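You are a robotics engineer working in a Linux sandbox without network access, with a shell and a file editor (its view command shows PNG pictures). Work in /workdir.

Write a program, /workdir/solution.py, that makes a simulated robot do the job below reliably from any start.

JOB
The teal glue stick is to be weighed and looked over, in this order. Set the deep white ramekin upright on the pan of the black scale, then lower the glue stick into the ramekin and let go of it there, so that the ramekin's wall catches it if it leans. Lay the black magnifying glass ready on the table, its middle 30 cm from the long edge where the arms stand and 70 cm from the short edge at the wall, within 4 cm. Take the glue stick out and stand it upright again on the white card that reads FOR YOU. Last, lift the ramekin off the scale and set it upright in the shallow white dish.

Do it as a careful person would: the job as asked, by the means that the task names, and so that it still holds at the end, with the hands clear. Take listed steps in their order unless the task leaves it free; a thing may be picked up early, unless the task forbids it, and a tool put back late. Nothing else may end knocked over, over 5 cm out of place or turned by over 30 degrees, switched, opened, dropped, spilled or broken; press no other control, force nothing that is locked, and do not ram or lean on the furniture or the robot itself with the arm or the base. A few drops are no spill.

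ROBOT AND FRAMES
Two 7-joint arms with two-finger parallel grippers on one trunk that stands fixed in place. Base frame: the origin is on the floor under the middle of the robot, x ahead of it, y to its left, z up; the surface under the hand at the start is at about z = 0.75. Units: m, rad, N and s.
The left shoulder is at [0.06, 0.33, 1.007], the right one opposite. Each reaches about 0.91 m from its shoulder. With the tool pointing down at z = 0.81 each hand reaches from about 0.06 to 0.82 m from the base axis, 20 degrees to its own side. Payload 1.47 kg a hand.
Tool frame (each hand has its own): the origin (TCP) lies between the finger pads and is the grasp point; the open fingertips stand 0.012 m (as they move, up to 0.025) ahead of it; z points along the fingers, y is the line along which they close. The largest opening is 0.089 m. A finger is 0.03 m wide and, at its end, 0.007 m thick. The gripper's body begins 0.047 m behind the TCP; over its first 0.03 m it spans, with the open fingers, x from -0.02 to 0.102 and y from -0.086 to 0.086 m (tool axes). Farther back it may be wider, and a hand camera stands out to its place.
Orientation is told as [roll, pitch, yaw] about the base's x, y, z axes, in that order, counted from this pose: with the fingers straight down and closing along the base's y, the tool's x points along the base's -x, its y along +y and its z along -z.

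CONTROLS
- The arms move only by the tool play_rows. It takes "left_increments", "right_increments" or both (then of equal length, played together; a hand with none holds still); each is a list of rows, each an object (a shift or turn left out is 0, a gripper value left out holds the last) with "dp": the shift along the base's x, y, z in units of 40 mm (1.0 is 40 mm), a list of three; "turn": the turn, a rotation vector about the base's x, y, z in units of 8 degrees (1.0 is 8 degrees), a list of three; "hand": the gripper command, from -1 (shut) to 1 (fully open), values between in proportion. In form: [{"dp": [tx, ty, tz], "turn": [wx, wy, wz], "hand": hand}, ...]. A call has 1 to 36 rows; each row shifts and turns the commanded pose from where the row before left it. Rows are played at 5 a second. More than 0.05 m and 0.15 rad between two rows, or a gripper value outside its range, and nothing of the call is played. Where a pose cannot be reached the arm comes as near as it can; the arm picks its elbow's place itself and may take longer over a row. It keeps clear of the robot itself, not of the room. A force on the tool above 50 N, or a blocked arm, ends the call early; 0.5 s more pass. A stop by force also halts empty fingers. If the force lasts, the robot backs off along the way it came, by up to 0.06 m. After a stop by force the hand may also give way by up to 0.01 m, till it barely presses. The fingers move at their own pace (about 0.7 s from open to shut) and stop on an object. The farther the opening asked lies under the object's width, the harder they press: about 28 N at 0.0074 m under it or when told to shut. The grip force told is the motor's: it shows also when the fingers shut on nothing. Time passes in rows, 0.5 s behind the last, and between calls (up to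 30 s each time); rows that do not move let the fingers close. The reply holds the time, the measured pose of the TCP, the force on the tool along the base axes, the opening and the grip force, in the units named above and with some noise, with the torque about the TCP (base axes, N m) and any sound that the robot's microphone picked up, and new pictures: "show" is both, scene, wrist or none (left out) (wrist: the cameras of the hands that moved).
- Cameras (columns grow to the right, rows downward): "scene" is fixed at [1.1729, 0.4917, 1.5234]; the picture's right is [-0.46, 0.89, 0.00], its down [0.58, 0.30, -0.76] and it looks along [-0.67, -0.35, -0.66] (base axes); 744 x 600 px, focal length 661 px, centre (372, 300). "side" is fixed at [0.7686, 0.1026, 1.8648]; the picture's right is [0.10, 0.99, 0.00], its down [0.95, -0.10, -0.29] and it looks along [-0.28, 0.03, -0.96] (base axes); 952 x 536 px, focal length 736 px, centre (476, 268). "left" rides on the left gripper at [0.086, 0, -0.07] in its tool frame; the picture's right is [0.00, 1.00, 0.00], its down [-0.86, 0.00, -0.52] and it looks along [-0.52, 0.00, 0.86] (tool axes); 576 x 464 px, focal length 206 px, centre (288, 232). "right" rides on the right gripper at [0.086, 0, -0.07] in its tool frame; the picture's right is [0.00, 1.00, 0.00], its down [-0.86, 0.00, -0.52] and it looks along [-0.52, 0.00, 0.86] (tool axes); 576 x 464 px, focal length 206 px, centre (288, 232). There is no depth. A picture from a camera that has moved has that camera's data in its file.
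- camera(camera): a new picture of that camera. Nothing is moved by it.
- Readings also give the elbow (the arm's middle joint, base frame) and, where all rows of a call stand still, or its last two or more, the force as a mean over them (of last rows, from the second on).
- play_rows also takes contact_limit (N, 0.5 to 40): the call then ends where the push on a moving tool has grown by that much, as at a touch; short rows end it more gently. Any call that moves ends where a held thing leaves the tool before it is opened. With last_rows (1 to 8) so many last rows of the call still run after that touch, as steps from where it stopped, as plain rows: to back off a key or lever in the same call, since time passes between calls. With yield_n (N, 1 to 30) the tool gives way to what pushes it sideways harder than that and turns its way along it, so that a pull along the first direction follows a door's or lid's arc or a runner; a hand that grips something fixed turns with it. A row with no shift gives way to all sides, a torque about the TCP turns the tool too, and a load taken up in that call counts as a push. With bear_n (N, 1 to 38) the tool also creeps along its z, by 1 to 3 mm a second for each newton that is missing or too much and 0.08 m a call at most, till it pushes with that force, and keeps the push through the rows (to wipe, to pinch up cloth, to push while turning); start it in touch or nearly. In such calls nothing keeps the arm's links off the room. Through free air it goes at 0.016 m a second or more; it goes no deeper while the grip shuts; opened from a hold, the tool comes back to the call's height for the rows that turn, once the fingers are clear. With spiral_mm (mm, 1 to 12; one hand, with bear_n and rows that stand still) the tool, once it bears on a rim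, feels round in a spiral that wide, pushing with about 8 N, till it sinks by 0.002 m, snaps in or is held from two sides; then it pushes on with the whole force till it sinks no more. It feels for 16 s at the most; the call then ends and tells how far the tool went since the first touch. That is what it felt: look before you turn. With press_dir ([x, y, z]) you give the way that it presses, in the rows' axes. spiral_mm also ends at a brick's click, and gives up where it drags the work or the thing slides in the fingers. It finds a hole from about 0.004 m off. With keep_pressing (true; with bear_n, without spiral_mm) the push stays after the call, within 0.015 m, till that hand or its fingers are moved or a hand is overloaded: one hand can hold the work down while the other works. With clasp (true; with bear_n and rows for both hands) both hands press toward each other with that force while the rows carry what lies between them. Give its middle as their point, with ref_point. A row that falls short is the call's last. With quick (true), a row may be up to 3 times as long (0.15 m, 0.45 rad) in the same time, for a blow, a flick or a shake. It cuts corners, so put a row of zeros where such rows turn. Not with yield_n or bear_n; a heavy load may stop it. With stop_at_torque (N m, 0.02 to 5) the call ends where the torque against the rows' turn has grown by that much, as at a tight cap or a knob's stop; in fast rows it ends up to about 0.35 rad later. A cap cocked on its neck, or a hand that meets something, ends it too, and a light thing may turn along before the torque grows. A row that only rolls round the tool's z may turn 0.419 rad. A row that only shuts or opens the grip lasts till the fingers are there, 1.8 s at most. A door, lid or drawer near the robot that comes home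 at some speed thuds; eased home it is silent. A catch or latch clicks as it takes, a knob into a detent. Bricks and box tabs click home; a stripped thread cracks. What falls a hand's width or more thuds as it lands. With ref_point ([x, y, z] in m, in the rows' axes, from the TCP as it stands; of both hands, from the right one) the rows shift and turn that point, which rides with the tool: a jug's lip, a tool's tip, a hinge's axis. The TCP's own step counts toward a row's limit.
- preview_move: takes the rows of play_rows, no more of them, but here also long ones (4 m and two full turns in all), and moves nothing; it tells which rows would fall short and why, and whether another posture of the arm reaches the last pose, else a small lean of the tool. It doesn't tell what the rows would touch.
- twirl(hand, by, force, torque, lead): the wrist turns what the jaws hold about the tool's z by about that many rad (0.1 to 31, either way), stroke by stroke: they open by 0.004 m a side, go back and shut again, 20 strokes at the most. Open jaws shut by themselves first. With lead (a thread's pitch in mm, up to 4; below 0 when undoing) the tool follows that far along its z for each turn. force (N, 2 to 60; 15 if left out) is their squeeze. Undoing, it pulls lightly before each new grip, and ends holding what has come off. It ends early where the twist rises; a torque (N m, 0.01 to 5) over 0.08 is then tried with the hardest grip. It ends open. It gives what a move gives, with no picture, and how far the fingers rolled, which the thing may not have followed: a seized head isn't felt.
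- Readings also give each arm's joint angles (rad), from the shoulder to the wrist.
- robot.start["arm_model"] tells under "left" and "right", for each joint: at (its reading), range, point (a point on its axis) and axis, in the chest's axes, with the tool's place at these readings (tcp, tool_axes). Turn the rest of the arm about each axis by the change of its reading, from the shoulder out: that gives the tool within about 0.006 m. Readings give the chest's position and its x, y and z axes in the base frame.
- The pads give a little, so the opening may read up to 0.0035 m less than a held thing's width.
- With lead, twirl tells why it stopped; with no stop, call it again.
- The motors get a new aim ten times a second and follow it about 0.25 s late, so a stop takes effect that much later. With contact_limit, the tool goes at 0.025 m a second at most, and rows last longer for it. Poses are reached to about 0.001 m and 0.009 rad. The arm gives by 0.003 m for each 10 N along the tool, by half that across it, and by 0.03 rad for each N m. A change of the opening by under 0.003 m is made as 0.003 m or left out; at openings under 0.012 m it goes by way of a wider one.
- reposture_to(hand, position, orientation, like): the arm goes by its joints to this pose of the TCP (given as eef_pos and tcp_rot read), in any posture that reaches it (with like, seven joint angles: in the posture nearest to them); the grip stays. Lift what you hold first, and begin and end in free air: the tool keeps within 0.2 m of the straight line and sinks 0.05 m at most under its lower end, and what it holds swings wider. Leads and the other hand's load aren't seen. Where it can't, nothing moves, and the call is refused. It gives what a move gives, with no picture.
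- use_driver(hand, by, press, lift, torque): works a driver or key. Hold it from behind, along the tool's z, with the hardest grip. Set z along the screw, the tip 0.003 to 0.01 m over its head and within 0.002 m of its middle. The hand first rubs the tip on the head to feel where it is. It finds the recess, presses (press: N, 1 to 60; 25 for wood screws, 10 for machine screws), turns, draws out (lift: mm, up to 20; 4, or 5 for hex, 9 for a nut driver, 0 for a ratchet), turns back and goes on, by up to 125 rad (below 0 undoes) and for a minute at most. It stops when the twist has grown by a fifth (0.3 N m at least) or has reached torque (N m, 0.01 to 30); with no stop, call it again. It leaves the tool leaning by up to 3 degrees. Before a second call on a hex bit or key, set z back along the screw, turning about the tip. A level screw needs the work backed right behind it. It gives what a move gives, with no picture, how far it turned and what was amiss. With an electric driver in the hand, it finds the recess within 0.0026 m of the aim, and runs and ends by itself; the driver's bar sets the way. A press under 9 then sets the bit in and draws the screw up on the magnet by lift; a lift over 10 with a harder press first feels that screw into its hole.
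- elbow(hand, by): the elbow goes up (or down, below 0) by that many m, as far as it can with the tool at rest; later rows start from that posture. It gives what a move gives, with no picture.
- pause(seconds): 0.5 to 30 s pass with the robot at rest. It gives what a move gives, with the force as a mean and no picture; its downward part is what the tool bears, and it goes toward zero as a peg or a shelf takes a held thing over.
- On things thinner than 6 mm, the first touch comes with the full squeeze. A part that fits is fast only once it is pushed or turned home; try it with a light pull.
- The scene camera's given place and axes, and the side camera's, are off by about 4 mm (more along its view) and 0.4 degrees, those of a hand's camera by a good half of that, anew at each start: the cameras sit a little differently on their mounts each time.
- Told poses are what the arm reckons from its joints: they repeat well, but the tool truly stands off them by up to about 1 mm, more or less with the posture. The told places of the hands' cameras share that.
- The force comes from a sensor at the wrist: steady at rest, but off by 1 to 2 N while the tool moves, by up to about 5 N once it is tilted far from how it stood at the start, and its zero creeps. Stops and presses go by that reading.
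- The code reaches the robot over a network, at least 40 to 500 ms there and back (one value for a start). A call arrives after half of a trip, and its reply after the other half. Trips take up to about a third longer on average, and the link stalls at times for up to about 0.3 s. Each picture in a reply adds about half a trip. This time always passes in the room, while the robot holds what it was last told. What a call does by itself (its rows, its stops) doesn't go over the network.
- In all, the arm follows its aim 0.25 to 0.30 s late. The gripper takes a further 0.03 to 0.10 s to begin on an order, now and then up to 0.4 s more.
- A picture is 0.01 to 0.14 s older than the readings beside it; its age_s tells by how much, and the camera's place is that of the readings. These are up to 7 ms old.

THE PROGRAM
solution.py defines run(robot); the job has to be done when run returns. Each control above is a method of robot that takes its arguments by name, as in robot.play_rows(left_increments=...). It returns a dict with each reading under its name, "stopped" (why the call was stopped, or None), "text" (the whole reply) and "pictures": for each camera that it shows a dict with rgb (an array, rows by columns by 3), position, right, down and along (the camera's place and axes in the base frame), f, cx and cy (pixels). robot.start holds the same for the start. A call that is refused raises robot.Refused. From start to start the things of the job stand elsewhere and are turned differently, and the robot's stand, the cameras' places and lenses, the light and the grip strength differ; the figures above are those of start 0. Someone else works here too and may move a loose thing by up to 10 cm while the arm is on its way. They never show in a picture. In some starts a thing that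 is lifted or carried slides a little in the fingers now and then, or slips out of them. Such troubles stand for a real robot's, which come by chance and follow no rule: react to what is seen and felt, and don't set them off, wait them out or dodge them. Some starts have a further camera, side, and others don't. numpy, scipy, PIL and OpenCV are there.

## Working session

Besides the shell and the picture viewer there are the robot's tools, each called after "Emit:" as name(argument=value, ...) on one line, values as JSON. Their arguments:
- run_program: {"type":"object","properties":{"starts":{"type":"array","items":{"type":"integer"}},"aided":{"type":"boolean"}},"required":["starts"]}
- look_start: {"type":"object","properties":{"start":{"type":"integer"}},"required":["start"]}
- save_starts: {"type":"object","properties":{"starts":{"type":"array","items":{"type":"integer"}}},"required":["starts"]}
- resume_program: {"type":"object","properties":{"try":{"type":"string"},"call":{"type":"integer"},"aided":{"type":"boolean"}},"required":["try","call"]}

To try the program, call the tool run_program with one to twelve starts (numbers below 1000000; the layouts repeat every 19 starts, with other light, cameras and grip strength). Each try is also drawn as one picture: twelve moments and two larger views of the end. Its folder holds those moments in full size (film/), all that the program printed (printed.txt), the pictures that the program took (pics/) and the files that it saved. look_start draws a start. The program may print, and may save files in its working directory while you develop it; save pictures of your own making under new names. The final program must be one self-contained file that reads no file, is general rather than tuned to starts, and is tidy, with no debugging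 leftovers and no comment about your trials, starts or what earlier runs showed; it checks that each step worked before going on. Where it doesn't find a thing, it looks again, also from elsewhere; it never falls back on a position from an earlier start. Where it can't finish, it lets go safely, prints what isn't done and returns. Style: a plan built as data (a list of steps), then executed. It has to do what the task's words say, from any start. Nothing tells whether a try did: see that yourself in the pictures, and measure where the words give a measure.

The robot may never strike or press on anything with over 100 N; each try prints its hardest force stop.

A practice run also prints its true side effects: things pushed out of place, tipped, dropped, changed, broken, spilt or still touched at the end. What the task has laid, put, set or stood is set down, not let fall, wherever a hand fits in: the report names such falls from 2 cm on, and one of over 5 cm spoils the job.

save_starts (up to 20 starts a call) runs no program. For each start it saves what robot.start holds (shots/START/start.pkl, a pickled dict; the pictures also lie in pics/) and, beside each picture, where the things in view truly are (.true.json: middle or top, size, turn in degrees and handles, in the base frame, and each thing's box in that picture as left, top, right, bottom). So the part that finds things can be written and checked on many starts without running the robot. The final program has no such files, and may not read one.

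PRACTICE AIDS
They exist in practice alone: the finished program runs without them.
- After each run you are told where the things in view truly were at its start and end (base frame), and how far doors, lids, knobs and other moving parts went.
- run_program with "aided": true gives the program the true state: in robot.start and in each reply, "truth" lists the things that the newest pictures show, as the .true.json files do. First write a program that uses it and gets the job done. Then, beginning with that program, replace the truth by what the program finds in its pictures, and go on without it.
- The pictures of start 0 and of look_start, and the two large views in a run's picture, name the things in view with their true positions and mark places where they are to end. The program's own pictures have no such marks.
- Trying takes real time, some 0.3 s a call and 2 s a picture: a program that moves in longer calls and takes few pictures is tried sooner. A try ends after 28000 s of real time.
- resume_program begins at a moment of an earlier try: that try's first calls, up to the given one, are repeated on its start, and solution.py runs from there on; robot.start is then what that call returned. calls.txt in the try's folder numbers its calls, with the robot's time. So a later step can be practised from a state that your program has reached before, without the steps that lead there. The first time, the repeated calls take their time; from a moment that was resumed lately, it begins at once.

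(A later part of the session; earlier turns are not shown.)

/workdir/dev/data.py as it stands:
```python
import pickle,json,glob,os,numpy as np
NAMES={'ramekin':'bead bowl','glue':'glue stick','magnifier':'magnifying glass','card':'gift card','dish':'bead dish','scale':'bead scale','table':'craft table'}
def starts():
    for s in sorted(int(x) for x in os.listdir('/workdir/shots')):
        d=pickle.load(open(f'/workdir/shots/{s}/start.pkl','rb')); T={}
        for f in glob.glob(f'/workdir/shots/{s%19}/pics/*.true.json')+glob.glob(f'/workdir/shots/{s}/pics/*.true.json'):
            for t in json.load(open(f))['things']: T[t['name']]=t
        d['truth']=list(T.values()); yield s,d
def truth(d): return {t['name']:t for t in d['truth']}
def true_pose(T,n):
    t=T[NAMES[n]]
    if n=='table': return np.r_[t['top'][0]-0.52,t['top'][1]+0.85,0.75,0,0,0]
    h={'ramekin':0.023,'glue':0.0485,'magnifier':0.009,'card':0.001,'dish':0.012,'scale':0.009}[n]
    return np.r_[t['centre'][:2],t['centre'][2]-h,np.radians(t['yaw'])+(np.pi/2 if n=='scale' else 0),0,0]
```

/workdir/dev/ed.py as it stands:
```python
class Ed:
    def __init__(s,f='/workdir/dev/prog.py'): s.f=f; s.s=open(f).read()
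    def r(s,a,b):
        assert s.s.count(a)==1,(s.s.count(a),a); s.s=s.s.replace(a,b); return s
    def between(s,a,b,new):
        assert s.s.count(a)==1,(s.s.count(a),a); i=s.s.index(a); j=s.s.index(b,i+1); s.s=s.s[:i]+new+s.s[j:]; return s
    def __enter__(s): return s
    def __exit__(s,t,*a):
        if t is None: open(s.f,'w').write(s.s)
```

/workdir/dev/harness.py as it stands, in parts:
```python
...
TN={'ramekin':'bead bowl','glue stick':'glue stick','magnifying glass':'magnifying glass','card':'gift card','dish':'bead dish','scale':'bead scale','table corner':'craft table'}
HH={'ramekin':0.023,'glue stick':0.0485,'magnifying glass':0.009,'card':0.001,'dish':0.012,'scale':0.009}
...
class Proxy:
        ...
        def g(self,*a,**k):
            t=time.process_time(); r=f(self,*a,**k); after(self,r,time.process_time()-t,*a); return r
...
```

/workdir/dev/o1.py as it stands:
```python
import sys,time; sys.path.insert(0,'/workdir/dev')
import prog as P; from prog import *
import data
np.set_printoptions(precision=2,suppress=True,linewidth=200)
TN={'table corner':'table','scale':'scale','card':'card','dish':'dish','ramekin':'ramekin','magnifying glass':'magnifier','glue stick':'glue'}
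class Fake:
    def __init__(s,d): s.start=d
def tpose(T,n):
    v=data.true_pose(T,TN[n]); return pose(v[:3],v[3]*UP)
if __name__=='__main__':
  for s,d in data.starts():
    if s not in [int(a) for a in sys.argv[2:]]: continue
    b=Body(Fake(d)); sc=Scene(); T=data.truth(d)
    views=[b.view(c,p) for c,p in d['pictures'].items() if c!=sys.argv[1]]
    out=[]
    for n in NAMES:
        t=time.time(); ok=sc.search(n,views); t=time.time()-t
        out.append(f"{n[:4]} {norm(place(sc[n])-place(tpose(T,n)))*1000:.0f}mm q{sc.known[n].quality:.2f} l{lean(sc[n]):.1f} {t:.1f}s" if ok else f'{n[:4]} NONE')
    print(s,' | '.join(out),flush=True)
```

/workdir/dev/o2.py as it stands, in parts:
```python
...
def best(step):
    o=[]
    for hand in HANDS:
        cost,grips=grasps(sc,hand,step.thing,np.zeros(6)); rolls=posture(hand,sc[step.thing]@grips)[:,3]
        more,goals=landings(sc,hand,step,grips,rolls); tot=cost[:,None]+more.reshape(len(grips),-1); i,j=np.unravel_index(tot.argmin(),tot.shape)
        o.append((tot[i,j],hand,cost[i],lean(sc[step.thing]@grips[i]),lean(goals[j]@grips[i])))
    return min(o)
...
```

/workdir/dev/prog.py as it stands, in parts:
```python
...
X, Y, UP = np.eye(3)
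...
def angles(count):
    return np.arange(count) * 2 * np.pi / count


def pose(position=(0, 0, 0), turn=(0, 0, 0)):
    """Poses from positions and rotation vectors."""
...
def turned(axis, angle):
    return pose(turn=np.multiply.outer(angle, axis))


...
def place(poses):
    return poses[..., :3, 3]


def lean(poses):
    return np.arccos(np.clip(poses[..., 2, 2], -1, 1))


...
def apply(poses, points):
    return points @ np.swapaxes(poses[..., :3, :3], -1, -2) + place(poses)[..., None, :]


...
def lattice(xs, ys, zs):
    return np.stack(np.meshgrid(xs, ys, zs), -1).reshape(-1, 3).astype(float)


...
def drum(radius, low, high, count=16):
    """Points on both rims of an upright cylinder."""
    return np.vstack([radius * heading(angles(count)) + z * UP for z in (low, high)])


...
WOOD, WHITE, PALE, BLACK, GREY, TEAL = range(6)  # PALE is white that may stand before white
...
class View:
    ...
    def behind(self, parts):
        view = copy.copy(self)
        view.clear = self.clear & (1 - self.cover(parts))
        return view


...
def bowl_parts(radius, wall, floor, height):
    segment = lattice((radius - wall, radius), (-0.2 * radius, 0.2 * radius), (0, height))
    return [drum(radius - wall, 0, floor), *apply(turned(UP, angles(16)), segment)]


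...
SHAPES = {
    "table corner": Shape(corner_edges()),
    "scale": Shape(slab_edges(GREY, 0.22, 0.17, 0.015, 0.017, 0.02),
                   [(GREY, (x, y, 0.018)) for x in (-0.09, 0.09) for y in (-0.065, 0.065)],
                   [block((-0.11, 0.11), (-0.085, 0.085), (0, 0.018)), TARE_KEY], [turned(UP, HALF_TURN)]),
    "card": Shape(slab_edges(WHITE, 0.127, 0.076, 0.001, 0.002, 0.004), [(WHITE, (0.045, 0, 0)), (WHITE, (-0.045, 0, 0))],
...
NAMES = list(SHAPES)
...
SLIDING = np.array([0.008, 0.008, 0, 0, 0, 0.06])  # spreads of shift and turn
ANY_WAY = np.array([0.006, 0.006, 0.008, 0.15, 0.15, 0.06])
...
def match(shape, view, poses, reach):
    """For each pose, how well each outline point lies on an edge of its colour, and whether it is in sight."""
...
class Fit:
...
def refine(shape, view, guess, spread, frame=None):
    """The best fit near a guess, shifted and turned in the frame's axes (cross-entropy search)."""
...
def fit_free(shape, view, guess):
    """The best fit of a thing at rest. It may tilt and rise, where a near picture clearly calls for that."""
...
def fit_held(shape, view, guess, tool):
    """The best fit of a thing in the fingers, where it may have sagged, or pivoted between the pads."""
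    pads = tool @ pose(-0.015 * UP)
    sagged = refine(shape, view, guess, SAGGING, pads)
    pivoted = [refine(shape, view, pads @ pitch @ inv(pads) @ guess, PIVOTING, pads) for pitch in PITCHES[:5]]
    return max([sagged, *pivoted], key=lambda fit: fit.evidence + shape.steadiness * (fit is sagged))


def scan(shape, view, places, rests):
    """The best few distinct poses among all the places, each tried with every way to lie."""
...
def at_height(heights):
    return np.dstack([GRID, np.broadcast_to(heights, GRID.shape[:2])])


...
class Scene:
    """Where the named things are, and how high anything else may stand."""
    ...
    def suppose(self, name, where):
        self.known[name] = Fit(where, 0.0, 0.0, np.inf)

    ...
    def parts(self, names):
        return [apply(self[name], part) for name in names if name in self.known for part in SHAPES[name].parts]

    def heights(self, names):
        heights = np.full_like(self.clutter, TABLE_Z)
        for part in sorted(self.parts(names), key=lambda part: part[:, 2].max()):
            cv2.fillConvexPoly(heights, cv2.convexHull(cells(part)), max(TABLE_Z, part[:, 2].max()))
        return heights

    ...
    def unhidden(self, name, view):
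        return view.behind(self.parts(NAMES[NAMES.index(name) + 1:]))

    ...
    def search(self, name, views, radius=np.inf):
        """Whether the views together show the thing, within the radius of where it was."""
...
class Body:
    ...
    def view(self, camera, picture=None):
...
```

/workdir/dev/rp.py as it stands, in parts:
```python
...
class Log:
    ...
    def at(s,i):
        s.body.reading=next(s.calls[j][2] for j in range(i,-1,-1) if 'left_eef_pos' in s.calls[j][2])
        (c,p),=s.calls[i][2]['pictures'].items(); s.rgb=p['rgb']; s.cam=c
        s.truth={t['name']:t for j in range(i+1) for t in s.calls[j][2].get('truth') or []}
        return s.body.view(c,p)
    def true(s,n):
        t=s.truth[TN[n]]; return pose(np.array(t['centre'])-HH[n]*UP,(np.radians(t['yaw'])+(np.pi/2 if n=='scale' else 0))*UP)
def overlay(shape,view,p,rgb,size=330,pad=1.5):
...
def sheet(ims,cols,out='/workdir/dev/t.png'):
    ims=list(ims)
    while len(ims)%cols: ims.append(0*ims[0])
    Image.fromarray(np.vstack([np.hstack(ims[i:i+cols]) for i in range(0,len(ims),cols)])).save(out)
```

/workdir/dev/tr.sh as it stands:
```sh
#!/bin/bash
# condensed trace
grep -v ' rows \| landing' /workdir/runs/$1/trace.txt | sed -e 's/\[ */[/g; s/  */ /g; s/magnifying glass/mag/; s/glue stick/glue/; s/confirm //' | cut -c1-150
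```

Emit:
run_program(starts=[6,7,10,14,16,18], aided=true)

```text
start 6: the program ran to its end; ended at 297 s after 195 calls; force stops 0; side effects: none; picture: runs/013_start6/film.png
truly, at the start (base frame, m): bead bowl middle [0.729, 0.148, 0.773], turned 42.0 degrees; bead scale pan top [0.578, -0.06, 0.768], turned -90.0 degrees; glue stick middle [0.622, 0.114, 0.798], turned 67.0 degrees; magnifying glass middle [0.493, 0.296, 0.759], turned -57.0 degrees; craft table top [0.92, -0.06, 0.75], turned 90.0 degrees; gift card middle [0.492, -0.392, 0.751], turned 95.0 degrees; dish top [0.573, -0.252, 0.758], turned 2.0 degrees; bead scale tare button middle [0.474, -0.115, 0.769], slid to -0.0 (shut 0.0, open 0.002); bead dish middle [0.573, -0.252, 0.762], turned 2.0 degrees; bead scale middle [0.56, -0.06, 0.759], turned -90.0 degrees; rubber stamp middle [0.68, -0.29, 0.786], turned -90.0 degrees; gel curing box plug middle [0.7, 0.79, 0.9], turned 0.0 degrees; ink pad middle [0.74, -0.19, 0.757], turned 90.0 degrees; green travel loom middle [0.678, -0.398, 0.765], turned 178.0 degrees
truly, at the end (base frame, m): bead bowl middle [0.574, -0.252, 0.789], turned 4.0 degrees; bead scale pan top [0.578, -0.06, 0.768], turned -90.0 degrees; glue stick middle [0.492, -0.389, 0.801], turned 81.0 degrees; magnifying glass middle [0.701, 0.089, 0.759], turned -29.0 degrees; craft table top [0.92, -0.06, 0.75], turned 90.0 degrees; gift card middle [0.492, -0.392, 0.751], turned 95.0 degrees; dish top [0.574, -0.252, 0.758], turned 2.0 degrees; bead dish middle [0.574, -0.252, 0.762], turned 2.0 degrees; bead scale tare button middle [0.474, -0.115, 0.769], slid to -0.0 (shut 0.0, open 0.002); green travel loom middle [0.678, -0.398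, 0.765], turned 178.0 degrees; rubber stamp middle [0.68, -0.29, 0.786], turned -90.0 degrees; start key of the curing box middle [0.755, 0.525, 0.849], slid to -0.0 (shut 0.0, open 0.002)
truly, parts that move: bead scale tare button slides from 0 (shut) to 2 (open) mm: -0 at the start, -0 to -0 on the way, -0 at the end; start key of the curing box slides from 0 (shut) to 2 (open) mm: -0 at the start, -0 to -0 on the way, -0 at the end; curing drawer slides from 0 (shut) to 115 (open) mm: 0 at the start, 0 to 0 on the way, 0 at the end; press lever turns from 0 (shut) to 62 (open) degrees: -0 at the start, -0 to -0 on the way, -0 at the end; bead box lid turns from 0 (shut) to 186 (open) degrees: 186 at the start, 186 to 186 on the way, 186 at the end; sliding die slides from 0 (shut) to 100 (open) mm: 0 at the start, 0 to 0 on the way, 0 at the end; press ram slides from 0 (shut) to 22 (open) mm: 0 at the start, 0 to 0 on the way, 0 at the end; ink pad lid turns from 0 (shut) to 180 (open) degrees: 180 at the start, 180 to 180 on the way, 180 at the end
[196] The glue stick slipped out of the fingers.
[296] The job is done.

start 7: the program ran to its end; ended at 405 s after 258 calls; force stops 0; side effects: none; picture: runs/013_start7/film.png
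truly, at the start (base frame, m): bead bowl middle [0.445, 0.251, 0.773], turned 12.0 degrees; bead scale pan top [0.578, -0.01, 0.768], turned -90.0 degrees; glue stick middle [0.702, -0.036, 0.798], turned 90.0 degrees; magnifying glass middle [0.546, 0.479, 0.759], turned -32.0 degrees; craft table top [0.92, -0.01, 0.75], turned 90.0 degrees; gift card middle [0.454, -0.343, 0.751], turned -23.0 degrees; dish top [0.59, -0.19, 0.758], turned 90.0 degrees; bead scale tare button middle [0.474, -0.065, 0.769], slid to -0.0 (shut 0.0, open 0.002); bead scale middle [0.56, -0.01, 0.759], turned -90.0 degrees; bead dish middle [0.59, -0.19, 0.762], turned 90.0 degrees
truly, at the end (base frame, m): bead bowl middle [0.591, -0.19, 0.789], turned -32.0 degrees; bead scale pan top [0.578, -0.006, 0.768], turned -90.0 degrees; glue stick middle [0.453, -0.341, 0.801], turned 72.0 degrees; magnifying glass middle [0.702, 0.14, 0.759], turned -30.0 degrees; craft table top [0.92, -0.01, 0.75], turned 90.0 degrees; gift card middle [0.454, -0.343, 0.751], turned -23.0 degrees; dish top [0.59, -0.189, 0.758], turned 90.0 degrees; bead dish middle [0.59, -0.189, 0.762], turned 90.0 degrees; green travel loom middle [0.678, -0.348, 0.765], turned 178.0 degrees
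truly, parts that move: bead scale tare button slides from 0 (shut) to 2 (open) mm: -0 at the start, -0 to -0 on the way, -0 at the end; start key of the curing box slides from 0 (shut) to 2 (open) mm: -0 at the start, -0 to -0 on the way, -0 at the end; curing drawer slides from 0 (shut) to 115 (open) mm: 0 at the start, 0 to 0 on the way, 0 at the end; press lever turns from 0 (shut) to 62 (open) degrees: -0 at the start, -0 to -0 on the way, -0 at the end; press ram slides from 0 (shut) to 22 (open) mm: 0 at the start, 0 to 0 on the way, 0 at the end; ink pad lid turns from 0 (shut) to 180 (open) degrees: 180 at the start, 180 to 180 on the way, 180 at the end; bead box lid turns from 0 (shut) to 186 (open) degrees: 186 at the start, 186 to 186 on the way, 186 at the end; sliding die slides from 0 (shut) to 100 (open) mm: 0 at the start, 0 to 0 on the way, 0 at the end
[221] The ramekin slipped out of the fingers.
[354] The ramekin is not where it was last seen.
[363] The ramekin is not where it was last seen.
[405] The job is done.

start 10: the program ran to its end; ended at 300 s after 228 calls; force stops 0; side effects: none; picture: runs/013_start10/film.png
truly, at the start (base frame, m): bead bowl middle [0.618, 0.209, 0.773], turned -102.0 degrees; bead scale pan top [0.578, -0.06, 0.768], turned -90.0 degrees; glue stick middle [0.719, 0.077, 0.798], turned -106.0 degrees; magnifying glass middle [0.519, 0.432, 0.759], turned 24.0 degrees; craft table top [0.92, -0.06, 0.75], turned 90.0 degrees; gift card middle [0.524, -0.38, 0.751], turned 150.0 degrees; dish top [0.57, -0.219, 0.758], turned 95.0 degrees; bead scale tare button middle [0.474, -0.115, 0.769], slid to -0.0 (shut 0.0, open 0.002); bead scale middle [0.56, -0.06, 0.759], turned -90.0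 degrees; bead dish middle [0.57, -0.219, 0.762], turned 95.0 degrees
truly, at the end (base frame, m): bead bowl middle [0.57, -0.219, 0.789], turned -138.0 degrees; bead scale pan top [0.578, -0.06, 0.768], turned -90.0 degrees; glue stick middle [0.524, -0.381, 0.801], turned -151.0 degrees; magnifying glass middle [0.701, 0.088, 0.759], turned -30.0 degrees; craft table top [0.92, -0.06, 0.75], turned 90.0 degrees; gift card middle [0.524, -0.38, 0.751], turned 150.0 degrees; dish top [0.57, -0.219, 0.758], turned 95.0 degrees; bead dish middle [0.57, -0.219, 0.762], turned 95.0 degrees; bead scale tare button middle [0.474, -0.115, 0.769], slid to -0.0 (shut 0.0, open 0.002); green travel loom middle [0.678, -0.398, 0.765], turned 178.0 degrees; rubber stamp middle [0.68, -0.29, 0.786], turned -90.0 degrees; start key of the curing box middle [0.755, 0.525, 0.849], slid to -0.0 (shut 0.0, open 0.002)
truly, parts that move: bead scale tare button slides from 0 (shut) to 2 (open) mm: -0 at the start, -0 to -0 on the way, -0 at the end; start key of the curing box slides from 0 (shut) to 2 (open) mm: -0 at the start, -0 to -0 on the way, -0 at the end; curing drawer slides from 0 (shut) to 115 (open) mm: 0 at the start, 0 to 0 on the way, 0 at the end; press lever turns from 0 (shut) to 62 (open) degrees: -0 at the start, -0 to -0 on the way, -0 at the end; sliding die slides from 0 (shut) to 100 (open) mm: 0 at the start, 0 to 0 on the way, 0 at the end; press ram slides from 0 (shut) to 22 (open) mm: 0 at the start, 0 to 0 on the way, 0 at the end; bead box lid turns from 0 (shut) to 186 (open) degrees: 186 at the start, 186 to 186 on the way, 186 at the end; ink pad lid turns from 0 (shut) to 180 (open) degrees: 180 at the start, 180 to 180 on the way, 180 at the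 end
[87] The glue stick has slid in the fingers, or its spot has shifted.
[299] The job is done.

start 14: the program ran to its end; ended at 239 s after 164 calls; force stops 0; side effects: none; picture: runs/013_start14/film.png
truly, at the start (base frame, m): bead bowl middle [0.637, 0.244, 0.773], turned -134.0 degrees; bead scale pan top [0.528, 0.04, 0.768], turned -90.0 degrees; glue stick middle [0.712, 0.135, 0.798], turned 109.0 degrees; magnifying glass middle [0.416, 0.408, 0.759], turned -98.0 degrees; craft table top [0.87, 0.04, 0.75], turned 90.0 degrees; gift card middle [0.482, -0.29, 0.751], turned 107.0 degrees; dish top [0.438, -0.138, 0.758], turned -55.0 degrees; bead scale tare button middle [0.424, -0.015, 0.769], slid to -0.0 (shut 0.0, open 0.002); bead dish middle [0.438, -0.138, 0.762], turned -55.0 degrees; bead scale middle [0.51, 0.04, 0.759], turned -90.0 degrees; rubber stamp middle [0.63, -0.19, 0.786], turned -90.0 degrees
truly, at the end (base frame, m): bead bowl middle [0.439, -0.137, 0.789], turned 173.0 degrees; bead scale pan top [0.528, 0.04, 0.768], turned -90.0 degrees; glue stick middle [0.483, -0.291, 0.801], turned 65.0 degrees; magnifying glass middle [0.65, 0.186, 0.759], turned -14.0 degrees; craft table top [0.87, 0.04, 0.75], turned 90.0 degrees; gift card middle [0.482, -0.29, 0.751], turned 107.0 degrees; dish top [0.439, -0.137, 0.758], turned -55.0 degrees; bead dish middle [0.439, -0.137, 0.762], turned -55.0 degrees; green travel loom middle [0.628, -0.298, 0.765], turned 178.0 degrees; box lid middle [0.66, -0.55, 0.782], turned 90.0 degrees; start key of the curing box middle [0.705, 0.625, 0.849], slid to -0.0 (shut 0.0, open 0.002); wired bead bangle middle [0.69, -0.395, 0.757], turned 130.0 degrees
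truly, parts that move: bead scale tare button slides from 0 (shut) to 2 (open) mm: -0 at the start, -0 to -0 on the way, -0 at the end; start key of the curing box slides from 0 (shut) to 2 (open) mm: -0 at the start, -0 to -0 on the way, -0 at the end; press lever turns from 0 (shut) to 62 (open) degrees: -0 at the start, -0 to -0 on the way, -0 at the end; curing drawer slides from 0 (shut) to 115 (open) mm: 0 at the start, 0 to 0 on the way, 0 at the end; press ram slides from 0 (shut) to 22 (open) mm: 0 at the start, 0 to 0 on the way, 0 at the end; sliding die slides from 0 (shut) to 100 (open) mm: 0 at the start, 0 to 0 on the way, 0 at the end; bead box lid turns from 0 (shut) to 186 (open) degrees: 186 at the start, 186 to 186 on the way, 186 at the end; ink pad lid turns from 0 (shut) to 180 (open) degrees: 180 at the start, 180 to 180 on the way, 180 at the end
[94] A move was stopped: forced drop
[238] The job is done.

start 16: the program ran to its end; ended at 344 s after 228 calls; force stops 0; side effects: none; picture: runs/013_start16/film.png
truly, at the start (base frame, m): bead bowl middle [0.708, 0.224, 0.773], turned -33.0 degrees; bead scale pan top [0.528, 0.04, 0.768], turned -90.0 degrees; glue stick middle [0.372, 0.182, 0.798], turned 155.0 degrees; magnifying glass middle [0.494, 0.348, 0.759], turned -111.0 degrees; craft table top [0.87, 0.04, 0.75], turned 90.0 degrees; gift card middle [0.479, -0.156, 0.751], turned 83.0 degrees; dish top [0.514, -0.312, 0.758], turned 5.0 degrees; bead scale tare button middle [0.424, -0.015, 0.769], slid to -0.0 (shut 0.0, open 0.002); bead scale middle [0.51, 0.04, 0.759], turned -90.0 degrees; rubber stamp middle [0.63, -0.19, 0.786], turned -90.0 degrees; ink pad middle [0.69, -0.09, 0.757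], turned 90.0 degrees; bead dish middle [0.514, -0.312, 0.762], turned 5.0 degrees; green travel loom middle [0.628, -0.298, 0.765], turned 178.0 degrees; ink pad lid middle [0.764, -0.09, 0.754], turned to 180.0 degrees (shut 0.0, open 180.0); press lever middle [0.807, 0.47, 0.94], turned to -0.0 degrees (shut 0.0, open 62.0); finished badge middle [0.745, 0.36, 0.754], turned -80.0 degrees
truly, at the end (base frame, m): bead bowl middle [0.516, -0.311, 0.789], turned -77.0 degrees; bead scale pan top [0.528, 0.04, 0.768], turned -90.0 degrees; glue stick middle [0.479, -0.155, 0.801], turned 76.0 degrees; magnifying glass middle [0.651, 0.185, 0.759], turned -15.0 degrees; craft table top [0.87, 0.04, 0.75], turned 90.0 degrees; gift card middle [0.478, -0.155, 0.751], turned 82.0 degrees; dish top [0.515, -0.312, 0.758], turned 5.0 degrees; bead dish middle [0.515, -0.312, 0.762], turned 5.0 degrees; green travel loom middle [0.628, -0.298, 0.765], turned 178.0 degrees; box lid middle [0.66, -0.55, 0.782], turned 90.0 degrees; start key of the curing box middle [0.705, 0.625, 0.849], slid to -0.0 (shut 0.0, open 0.002); wired bead bangle middle [0.69, -0.395, 0.757], turned 130.0 degrees
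truly, parts that move: bead scale tare button slides from 0 (shut) to 2 (open) mm: -0 at the start, -0 to -0 on the way, -0 at the end; ink pad lid turns from 0 (shut) to 180 (open) degrees: 180 at the start, 180 to 180 on the way, 180 at the end; press lever turns from 0 (shut) to 62 (open) degrees: -0 at the start, -0 to -0 on the way, -0 at the end; start key of the curing box slides from 0 (shut) to 2 (open) mm: -0 at the start, -0 to -0 on the way, -0 at the end; curing drawer slides from 0 (shut) to 115 (open) mm: 0 at the start, 0 to 0 on the way, 0 at the end; press ram slides from 0 (shut) to 22 (open) mm: 0 at the start, 0 to 0 on the way, 0 at the end; sliding die slides from 0 (shut) to 100 (open) mm: 0 at the start, 0 to 0 on the way, 0 at the end; bead box lid turns from 0 (shut) to 186 (open) degrees: 186 at the start, 186 to 186 on the way, 186 at the end
[43] The ramekin is not where it was last seen.
[193] The glue stick slipped out of the fingers.
[343] The job is done.

start 18: the program ran to its end; ended at 389 s after 294 calls; force stops 0; side effects: none; picture: runs/013_start18/film.png
truly, at the start (base frame, m): bead bowl middle [0.508, 0.497, 0.773], turned -68.0 degrees; bead scale pan top [0.578, -0.01, 0.768], turned -90.0 degrees; glue stick middle [0.708, 0.104, 0.798], turned 78.0 degrees; magnifying glass middle [0.572, 0.277, 0.759], turned 118.0 degrees; craft table top [0.92, -0.01, 0.75], turned 90.0 degrees; gift card middle [0.446, -0.228, 0.751], turned -68.0 degrees; dish top [0.579, -0.246, 0.758], turned -92.0 degrees; bead scale tare button middle [0.474, -0.065, 0.769], slid to -0.0 (shut 0.0, open 0.002); bead scale middle [0.56, -0.01, 0.759], turned -90.0 degrees; bead dish middle [0.579, -0.246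, 0.762], turned -92.0 degrees; rubber stamp middle [0.68, -0.24, 0.786], turned -90.0 degrees; ink pad middle [0.74, -0.14, 0.757], turned 90.0 degrees; green travel loom middle [0.678, -0.348, 0.765], turned 178.0 degrees
truly, at the end (base frame, m): bead bowl middle [0.579, -0.246, 0.789], turned -128.0 degrees; bead scale pan top [0.578, -0.011, 0.768], turned -90.0 degrees; glue stick middle [0.448, -0.226, 0.801], turned -10.0 degrees; magnifying glass middle [0.699, 0.139, 0.759], turned 151.0 degrees; craft table top [0.92, -0.01, 0.75], turned 90.0 degrees; gift card middle [0.446, -0.228, 0.751], turned -68.0 degrees; dish top [0.579, -0.246, 0.758], turned -93.0 degrees; bead dish middle [0.579, -0.246, 0.762], turned -93.0 degrees; green travel loom middle [0.678, -0.348, 0.765], turned 178.0 degrees
truly, parts that move: bead scale tare button slides from 0 (shut) to 2 (open) mm: -0 at the start, -0 to -0 on the way, -0 at the end; start key of the curing box slides from 0 (shut) to 2 (open) mm: -0 at the start, -0 to -0 on the way, -0 at the end; curing drawer slides from 0 (shut) to 115 (open) mm: 0 at the start, 0 to 0 on the way, 0 at the end; press lever turns from 0 (shut) to 62 (open) degrees: -0 at the start, -0 to -0 on the way, -0 at the end; press ram slides from 0 (shut) to 22 (open) mm: 0 at the start, 0 to 0 on the way, 0 at the end; sliding die slides from 0 (shut) to 100 (open) mm: 0 at the start, 0 to 0 on the way, 0 at the end; bead box lid turns from 0 (shut) to 186 (open) degrees: 186 at the start, 186 to 186 on the way, 186 at the end; ink pad lid turns from 0 (shut) to 180 (open) degrees: 180 at the start, 180 to 180 on the way, 180 at the end
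[69] The ramekin slipped out of the fingers.
[135] The glue stick slipped out of the fingers.
[152] The hand met something on its way down to the glue stick.
[174] The glue stick has slid in the fingers, or its spot has shifted.
[214] The magnifying glass is not where it was last seen.
[276] The glue stick is not where it was last seen.
[293] The glue stick is not where it was last seen.
[304] The glue stick is not where it was last seen.
[388] The job is done.
```

```bash
cd /workdir; dev/tr.sh 013_start7 | grep -A44 FORCED | grep -v 'True.*lean 0/0$' | cut -c1-128; echo; dev/tr.sh 013_start18 | sed -n '/^\[13[0-9]/,/^\[33/p' | grep -v 'mag' | cut -c1-128 | head -50
```

```text
[216|130] FORCED DROP
[221|133] >> The ramekin slipped out of the fingers.
[222|137] SEARCH ramekin (0.15,) False [0.588 -0.152 0.869] q0.00 s0.00 dinf err [26. -18. 106.] lean 0/22 0.2s
[222|137] SEARCH ramekin () False [0.588 -0.152 0.869] q0.00 s0.00 dinf err [26. -18. 106.] lean 0/22 0.3s
[238|146] SEARCH ramekin () False [0.588 -0.152 0.869] q0.00 s0.00 dinf err [26. -18. 106.] lean 0/22 0.5s
[260|156] SEARCH ramekin () False [0.588 -0.152 0.869] q0.00 s0.00 dinf err [26. -18. 106.] lean 0/22 0.6s
[283|166] SEARCH ramekin () True [0.57 -0.176 0.788] q0.52 s1.00 d2.2 err [10. -44. 24.] lean 8/22 0.9s
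[283|167] GRASP set the ramekin in the dish False ('right', array([0.537, -0.19 , 0.833, -1.598, -0.018, 0.118])) 0.5s
[291|171] ramekin False [0.57 -0.176 0.788] q0.52 s1.00 d2.2 err [10. -44. 24.] lean 8/22
[292|175] SEARCH ramekin (0.15,) False [0.57 -0.176 0.788] q0.52 s1.00 d2.2 err [10. -44. 24.] lean 8/22 0.3s
[292|175] SEARCH ramekin () False [0.57 -0.176 0.788] q0.52 s1.00 d2.2 err [10. -44. 24.] lean 8/22 0.4s
[309|185] SEARCH ramekin () False [0.57 -0.176 0.788] q0.52 s1.00 d2.2 err [10. -44. 24.] lean 8/22 0.5s
[331|195] SEARCH ramekin () False [0.57 -0.176 0.788] q0.52 s1.00 d2.2 err [10. -44. 24.] lean 8/22 0.7s
[354|205] SEARCH ramekin () True [0.562 -0.127 0.75 ] q0.64 s1.00 d2.5 err [-0. 7. -13.] lean 0/22 1.2s
[354|205] >> The ramekin is not where it was last seen.
[354|206] GRASP set the ramekin in the dish False ('right', array([0.524, -0.138, 0.8 , -1.702, 0.06 , 0. ])) 0.8s
[363|210] ramekin True [0.567 -0.138 0.764] q0.74 s0.94 d1.4 err [0. 3. -1.] lean 21/22
[363|210] >> The ramekin is not where it was last seen.
[363|211] GRASP set the ramekin in the dish False ('right', array([0.525, -0.145, 0.803, -1.403, 0.089, -0.111])) 0.7s
[368|216] ramekin True [0.567 -0.138 0.764] q0.75 s0.93 d1.5 err [0. 3. -1.] lean 21/22
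[371|219] ramekin True [0.567 -0.138 0.764] q0.70 s0.94 d1.3 err [0. 3. -1.] lean 21/22
[375|222] ramekin True [0.567 -0.138 0.764] q0.68 s0.79 d1.0 err [0. 3. -1.] lean 21/22
[382|228] in hand ramekin [-33. -25. 39.] err [0. 2. 2.] lean 0/3
[392|236] ramekin True [0.591 -0.188 0.766] q0.73 s0.97 d1.4 err [-0. 2. 0.] lean 0/3
[392|236] >> Done: set the ramekin in the dish
[397|242] SEARCH mag (0.15,) True [0.701 0.141 0.75 ] q0.76 s1.00 d1.4 err [-1. 1. 0.] lean 0/0 0.3s
[399|246] SEARCH glue (0.15,) True [0.453 -0.339 0.752] q0.64 s1.00 d1.7 err [0. 2. -1.] lean 0/0 0.6s
[401|250] SEARCH card (0.15,) True [0.454 -0.341 0.75 ] q0.95 s0.93 d1.7 err [0. 2. 0.] lean 0/0 0.2s
[403|254] SEARCH ramekin (0.15,) True [0.591 -0.188 0.766] q0.73 s0.97 d1.4 err [-0. 2. 0.] lean 0/3 0.2s
[405|258] SEARCH dish (0.15,) True [0.589 -0.187 0.75 ] q0.89 s0.53 d1.5 err [-1. 2. 0.] lean 0/0 0.1s
[405|258] >> The job is done.

[130|76] FORCED DROP
[135|79] >> The glue slipped out of the fingers.
[136|83] SEARCH glue (0.15,) True [0.604 -0.048 0.827] q0.71 s1.00 d2.3 err [4. -6. 16.] lean 90/60 0.8s
[136|84] GRASP lower the glue into the ramekin False ('left', array([0.569, 0.022, 0.845, -0.559, 0. , -0.771])) 0.7s
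[144|88] glue True [0.604 -0.046 0.807] q0.75 s1.00 d1.6 err [3. -5. 3.] lean 81/60
[146|91] glue True [0.606 -0.044 0.807] q0.78 s1.00 d1.3 err [3. -4. 3.] lean 81/60
[152|93] >> The hand met something on its way down to the glue.
[152|94] GRASP lower the glue into the ramekin False ('left', array([0.567, 0.022, 0.842, -0.499, 0.003, -0.917])) 0.3s
[156|98] glue True [0.604 -0.046 0.807] q0.75 s1.00 d1.7 err [2. -5. 3.] lean 81/60
[158|101] glue True [0.605 -0.046 0.807] q0.75 s1.00 d1.5 err [2. -5. 3.] lean 81/60
[163|104] glue True [0.606 -0.045 0.807] q0.72 s1.00 d1.2 err [3. -4. 3.] lean 81/60
[174|110] ramekin True [0.581 -0.01 0.768] q0.79 s1.00 d1.5 err [1. -0. 0.] lean 0/0
[174|110] in hand glue [-14. -0. 85.] err [-2. -1. -1.] lean 22/22
[174|111] >> The glue has slid in the fingers, or its spot has shifted.
[178|115] ramekin True [0.581 -0.01 0.768] q0.83 s0.86 d1.7 err [1. -0. 0.] lean 0/0
[178|115] in hand glue [-17. -0. 87.] err [0. 1. -2.] lean 1/1
[189|123] glue True [0.568 -0.024 0.776] q0.70 s1.00 d1.7 err [-2. -3. -2.] lean 16/0
[189|123] ramekin True [0.581 -0.011 0.768] q0.85 s0.85 d1.8 err [1. -1. 0.] lean 0/0
[189|123] >> Done: lower the glue into the ramekin
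[267|180] GRASP stand the glue on the card False ('right', array([0.582, -0.008, 0.851, 0.234, -0.007, 0.022])) 0.8s
[276|184] glue True [0.577 -0.013 0.782] q0.63 s1.00 d1.6 err [1. 1. 6.] lean 5/0
[276|184] >> The glue is not where it was last seen.
[276|185] GRASP stand the glue on the card False ('right', array([0.582, -0.008, 0.859, 0.231, 0.009, 0.095])) 0.8s
[281|190] glue True [0.577 -0.013 0.782] q0.65 s1.00 d1.7 err [2. 1. 6.] lean 5/0
[284|193] glue True [0.577 -0.013 0.782] q0.64 s1.00 d1.5 err [1. 1. 6.] lean 5/0
[288|196] glue False [0.577 -0.013 0.782] q0.64 s1.00 d1.5 err [1. 1. 6.] lean 5/0
[290|200] SEARCH glue (0.15,) True [0.589 0.001 0.777] q0.70 s1.00 d1.1 err [4. 5. 1.] lean 11/0 0.4s
[293|201] >> The glue is not where it was last seen.
[293|202] GRASP stand the glue on the card False ('right', array([0.579, -0.011, 0.854, 0.23 , 0.022, -0.191])) 1.0s
[297|206] glue False [0.589 0.001 0.777] q0.70 s1.00 d1.1 err [4. 5. 1.] lean 11/0
[299|210] SEARCH glue (0.15,) True [0.588 -0. 0.777] q0.54 s1.00 d1.7 err [3. 3. 1.] lean 11/0 0.9s
[303|213] glue False [0.588 -0. 0.777] q0.54 s1.00 d1.7 err [3. 3. 1.] lean 11/0
[304|217] SEARCH glue (0.15,) True [0.58 -0.01 0.776] q0.59 s1.00 d1.6 err [1. 1. 1.] lean 0/0 1.1s
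[304|217] >> The glue is not where it was last seen.
[304|218] GRASP stand the glue on the card False ('right', array([0.58 , -0.01 , 0.854, 0.234, 0. , 0. ])) 0.8s
[311|223] glue False [0.58 -0.01 0.776] q0.59 s1.00 d1.6 err [1. 1. 1.] lean 0/0
[312|227] SEARCH glue (0.15,) True [0.58 -0.011 0.776] q0.59 s1.00 d1.7 err [1. 0. 1.] lean 0/0 1.0s
[316|230] glue True [0.58 -0.01 0.776] q0.62 s1.00 d1.5 err [1. 1. 1.] lean 0/0
[321|233] glue True [0.58 -0.01 0.776] q0.65 s1.00 d1.2 err [1. 1. 1.] lean 0/0
[330|239] card True [0.446 -0.227 0.75 ] q0.94 s0.93 d1.4 err [0. 1. 0.] lean 0/0
```

```bash
cd /workdir/dev; cat > v1.py <<'EOF'
from rp import *
ims=[]; S=SHAPES['glue stick']
L=Log('013_start18')
for i in (88,123,184,196,206):
    v=L.at(i); t=L.true('glue stick'); tilt=L.truth['glue stick']['tilt']
    if tilt>5: t=pose((0.604,-0.048,0.827))@turned(UP,np.arctan2(0.07,-0.035))@turned(Y,np.pi/2)
    f=refine(S,v,t,SLIDING); g=refine(S,v,f.pose,ANY_WAY); print(i,L.truth['glue stick'],round(f.quality,2),round(g.quality,2),np.degrees(lean(g.pose)).round())
    ims.append(np.vstack([overlay(S,v,f.pose,L.rgb,270,1.9),overlay(S,v,g.pose,L.rgb,270,1.9)]))
L=Log('013_start7'); S=SHAPES['ramekin']; col=[]
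for i in (135,136):
    v=L.at(i); t=L.true('ramekin'); f=refine(S,v,t,SLIDING); g=refine(S,v,f.pose,ANY_WAY); print(i,L.cam,f.quality,f.seen,f.doubt,g.quality,np.degrees(lean(g.pose)))
    col.append(overlay(S,v,g.pose,L.rgb,270,2.2))
ims.append(np.vstack(col))
sheet(ims,6)
EOF
python v1.py
```

```text
88 {'name': 'glue stick', 'centre': [0.579, 0.001, 0.811], 'size': [0.025, 0.024, 0.097], 'yaw': 60.0, 'tilt': 60, 'foot_top_z': [0.772, 0.85]} 0.61 0.75 82.0
123 {'name': 'glue stick', 'centre': [0.579, -0.011, 0.824], 'size': [0.025, 0.024, 0.097], 'yaw': 6.0, 'tilt': 0, 'foot_top_z': [0.776, 0.873]} 0.61 0.7 16.0
184 {'name': 'glue stick', 'centre': [0.579, -0.011, 0.824], 'size': [0.025, 0.024, 0.097], 'yaw': 6.0, 'tilt': 0, 'foot_top_z': [0.776, 0.873]} 0.61 0.62 3.0
196 {'name': 'glue stick', 'centre': [0.579, -0.011, 0.824], 'size': [0.025, 0.024, 0.097], 'yaw': 6.0, 'tilt': 0, 'foot_top_z': [0.776, 0.873]} 0.62 0.69 13.0
206 {'name': 'glue stick', 'centre': [0.579, -0.011, 0.824], 'size': [0.025, 0.024, 0.097], 'yaw': 6.0, 'tilt': 0, 'foot_top_z': [0.776, 0.873]} 0.57 0.58 1.0
135 scene 0.45894987342036697 1.0 0.011658713199440928 0.5156320282678881 7.440425392715384
136 right 0.5847352210351698 1.0 0.002233346156735869 0.7166116685469711 18.879524061288755
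```

View /workdir/dev/t.png

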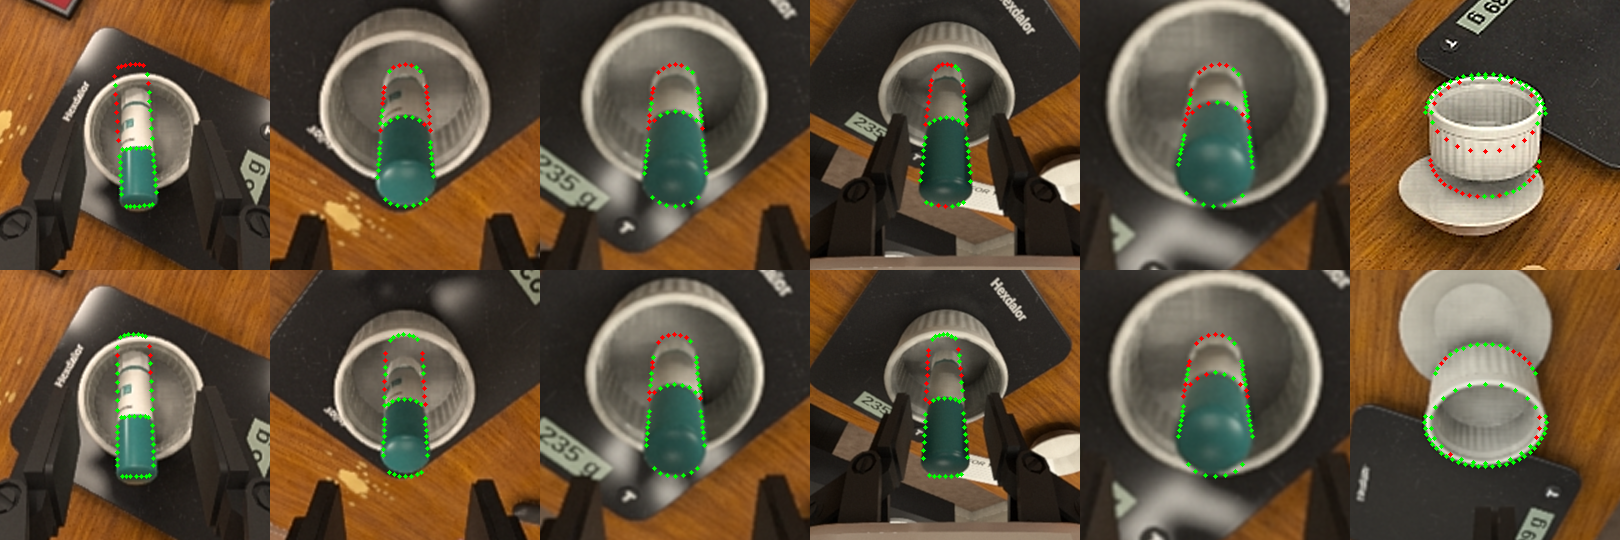

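```bash
cd /workdir/dev; cp prog.py prog_v2.py; cat > e5.py <<'EOF'
from ed import Ed
with Ed() as e:
    e.r('''        return view.behind(self.parts(NAMES[NAMES.index(name) + 1:]))
''','''        """The view without what may lie on the thing, and without the rims of bowls, which would pass for its outline."""
        rank = NAMES.index(name)
        rims = [apply(self[other], part) for other in NAMES[:rank] if other in self.known for part in SHAPES[other].rim]
        return view.behind(self.parts(NAMES[rank + 1:]) + rims)
''')
    e.between('def bowl_parts(','@dataclass','''def ring(radius, wall, *heights):
    return list(apply(turned(UP, angles(16)), lattice((radius - wall, radius), (-0.2 * radius, 0.2 * radius), heights)))


''')
    e.r('''    round: bool = False
''','''    round: bool = False
    rim: tuple = ()  # convex pieces
''')
    e.r('''bowl_parts(0.055, 0.008, 0.016, 0.024), round=True),''','''
                  [drum(0.047, 0, 0.016), *ring(0.055, 0.008, 0, 0.024)], round=True, rim=ring(0.055, 0.002, 0.023)),''')
    e.r('''bowl_parts(0.045, 0.005, 0.008, 0.046),
                     round=True, opening=0.034, width=0.008,''','''
                     [drum(0.04, 0, 0.008), *ring(0.045, 0.005, 0, 0.046)], round=True, rim=ring(0.045, 0.005, 0.046),
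                     opening=0.034, width=0.008,''')
    e.s=e.s.replace(', \n',',\n')
    e.r('fit = refine(shape, view, guess, SLIDING / 2)','fit = fit_free(shape, view, guess)')
    e.r('loose.quality > fit.quality + 0.08 and','loose.quality > fit.quality + 0.04 + shape.steadiness and')
    e.r('steadiness: float = 0.04  # evidence that it takes to believe that it has pivoted in the fingers','steadiness: float = 0.04  # evidence that it takes to believe that it has tilted')
    e.r('fit_held(SHAPES[step.thing], view, self.scene','fit_held(SHAPES[step.thing], self.scene.unhidden(step.thing, view), self.scene')
EOF
python e5.py; cat > o7.py <<'EOF'
from rp import *
import glob,os,re
def scene_at(L,skip):
    sc=Scene()
    for n in NAMES[1:]:
        if n!=skip and TN[n] in L.truth: sc.known[n]=Fit(L.true(n),1,1,0.001)
    return sc
def e(L,n,p):
    t=L.truth[TN[n]]; return np.r_[np.round((apply(p,HH[n]*UP[None])[0]-t['centre'])*1000),round(np.degrees(lean(p))),t['tilt']]
res={}
for run in sorted(glob.glob('../runs/01[13]*')):
    L=Log(os.path.basename(run))
    for l in open(run+'/trace.txt'):
        m=re.match(r'\[\d+\|(\d+)\] confirm (glue stick|ramekin)',l)
        if not m: continue
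        i,n=int(m[1]),m[2]
        if L.calls[i][0]!='camera': continue
        v=L.at(i); t=L.truth[TN[n]]
        if t['tilt']>3: continue
        sc=scene_at(L,n); f=fit_free(SHAPES[n],sc.unhidden(n,v),L.true(n)); x=e(L,n,f.pose)
        res.setdefault((n,round(t['centre'][2],2)),[]).append([norm(x[:2]),abs(x[2]),x[3],f.quality,f.seen])
for k,v in sorted(res.items()):
    v=np.array(v); print(k,len(v),'max err',v[:,:3].max(0).round(1),'q',np.percentile(v[:,3],[0,10,50]).round(2),'seen',v[:,4].min().round(2))
for run,n,calls in (('013_start7','ramekin',(135,136,137)),('013_start7','ramekin',(173,174,175)),('010_start7','ramekin',(141,142,143,144)),('013_start18','glue stick',(81,82,83)),('010_start6','glue stick',(116,117,118,119))):
    L=Log(run); views=[L.at(i) for i in calls]; sc=scene_at(L,n); sc.suppose(n,pose(L.truth[TN[n]]['centre'])); t=time.time(); ok=sc.search(n,views,0.15)
    print(run,calls,ok,e(L,n,sc[n]),round(sc.known[n].quality,2),round(time.time()-t,1))
EOF
python o7.py
```

```text
('glue stick', 0.8) 44 max err [2.2 0.  0. ] q [0.58 0.62 0.82] seen 1.0
('glue stick', 0.82) 46 max err [2.2 0.  0. ] q [0.53 0.56 0.61] seen 0.86
('ramekin', 0.77) 35 max err [2. 0. 0.] q [0.68 0.74 0.8 ] seen 0.68
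('ramekin', 0.79) 76 max err [3.6 0.  0. ] q [0.66 0.72 0.81] seen 0.47
013_start7 (135, 136, 137) True [-0.  3.  2. 19. 22.] 0.72 0.4
013_start7 (173, 174, 175) True [ 0.  4. -1. 19. 22.] 0.69 0.5
010_start7 (141, 142, 143, 144) True [-0.  2.  2. 18. 21.] 0.71 0.9
013_start18 (81, 82, 83) False [ 0.  0. 48.  0. 60.] 0.0 1.0
010_start6 (116, 117, 118, 119) True [ -2.  -1.  -4. 103. 103.] 0.84 1.2
```

```bash
cd /workdir/dev; cat > e6.py <<'EOF'
from ed import Ed
with Ed() as e:
    e.r('CHANCE * (kind[:, 0] == PALE))','0.45 * (kind[:, 0] == PALE))')
EOF
python e6.py; cat > v1.py <<'EOF'
from rp import *
L=Log('013_start18'); n='glue stick'; S=SHAPES[n]; ims=[]
for i in (81,83,88,91):
    v=L.at(i); sc=Scene()
    for m in NAMES[1:-1]: sc.known[m]=Fit(L.true(m),1,1,0.001)
    v=sc.unhidden(n,v); places=at_height(sc.heights(NAMES[:-1])).reshape(-1,3); places=places[norm(places[:,:2]-[0.58,0],axis=1)<0.15]
    for g in scan(S,v,places,S.rests[1]):
        f=fit_free(S,v,g); print(i,L.cam,place(f.pose),np.degrees(lean(f.pose)).round(),round(f.quality,2),round(f.seen,2))
    a=np.radians(120); t=pose(np.array([0.579,0.001,0.811]))@turned(UP,a)@turned(Y,np.radians(60))@pose(-0.0485*UP); f=refine(S,v,t,SLIDING); print('  true',place(f.pose),round(f.quality,2),round(f.seen,2))
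    ims.append(overlay(S,v,f.pose,L.rgb,300,1.9))
sheet(ims,4)
EOF
python v1.py
```

```text
81 scene [ 0.562 -0.115  0.762] 103.0 0.64 0.92
81 scene [ 0.609 -0.061  0.781] 90.0 0.72 0.86
81 scene [ 0.582 -0.093  0.78 ] 103.0 0.64 0.9
  true [ 0.606 -0.052  0.787] 0.72 0.71
83 left [ 0.602 -0.038  0.789] 90.0 0.7 0.75
83 left [ 0.604 -0.045  0.826] 103.0 0.64 0.75
83 left [ 0.576 -0.047  0.789] 90.0 0.58 0.73
  true [ 0.599 -0.035  0.787] 0.74 0.76
88 left [ 0.599 -0.035  0.787] 57.0 0.72 0.9
88 left [ 0.607 -0.046  0.826] 103.0 0.63 0.86
88 left [ 0.575 -0.043  0.787] 57.0 0.5 0.9
  true [ 0.6   -0.036  0.787] 0.71 0.9
91 left [ 0.599 -0.035  0.787] 57.0 0.75 0.92
91 left [ 0.608 -0.046  0.826] 103.0 0.62 0.84
91 left [ 0.59  -0.054  0.815] 87.0 0.63 0.86
  true [ 0.6   -0.038  0.787] 0.76 0.88
```

View /workdir/dev/t.png

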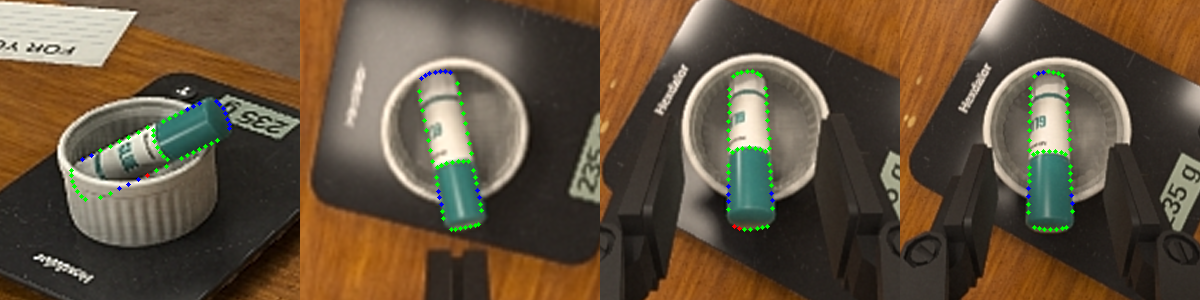

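```bash
cd /workdir/dev; cat > e7.py <<'EOF'
from ed import Ed
with Ed() as e:
    e.r('''    while len(poses) and len(best) < 3:
        best.append(poses[0])
        poses = poses[norm(place(poses) - place(poses[0]), axis=1) > 0.03]
''','''    while len(poses) and len(best) < 4:
        best.append(poses[0])
        poses = poses[norm(place(poses) - place(poses[0]), axis=1) + 0.08 * abs(lean(poses) - lean(poses[0])) > 0.03]
''')
EOF
python e7.py; python o7.py;  python o1.py side 0 1 2 3 4 5 6 7 8 9 10 11 12 13 14 15 16 17 18 19 20 21 22 23 24 25 26 27 28 29 30 31 32 33 34 35 36 37 | sed 's/tabl[^|]*| //; s/ l0.0//g' > o1.out; grep -c . o1.out; grep 'NONE\| [0-9][0-9][0-9]*mm\| l[0-9]' o1.out
```

```text
('glue stick', 0.8) 44 max err [2.2 0.  0. ] q [0.63 0.66 0.82] seen 1.0
('glue stick', 0.82) 46 max err [2.2 0.  0. ] q [0.57 0.59 0.64] seen 0.86
('ramekin', 0.77) 35 max err [2. 0. 0.] q [0.68 0.74 0.8 ] seen 0.68
('ramekin', 0.79) 76 max err [3.6 0.  0. ] q [0.66 0.72 0.81] seen 0.47
013_start7 (135, 136, 137) True [-0.  3.  2. 19. 22.] 0.72 0.4
013_start7 (173, 174, 175) True [ 0.  4. -1. 19. 22.] 0.69 0.6
010_start7 (141, 142, 143, 144) True [-0.  2.  2. 18. 21.] 0.71 0.9
013_start18 (81, 82, 83) True [ 0.  4. -6. 57. 60.] 0.73 1.1
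010_start6 (116, 117, 118, 119) True [ -2.  -1.  -4. 103. 103.] 0.84 1.4
38
4 scal 6mm q0.54 2.1s | card 1mm q0.92 2.3s | dish 2mm q0.92 0.4s | rame 23mm q0.71 0.5s | magn 3mm q0.70 4.6s | glue 1mm q0.70 2.1s
18 scal 5mm q0.57 1.6s | card 0mm q0.91 1.6s | dish 1mm q0.92 0.3s | rame 2mm q0.70 0.4s | magn 5mm q0.57 4.3s | glue 293mm q0.55 l1.8 1.8s
24 scal 3mm q0.57 1.6s | card 1mm q0.92 2.0s | dish 2mm q0.92 0.2s | rame 1mm q0.78 0.4s | magn 1mm q0.65 4.2s | glue 12mm q0.79 1.8s
37 scal 1mm q0.75 1.5s | card 1mm q0.93 1.6s | dish 1mm q0.93 0.3s | rame 4mm q0.69 0.4s | magn 1mm q0.65 3.6s | glue 13mm q0.91 1.8s
```

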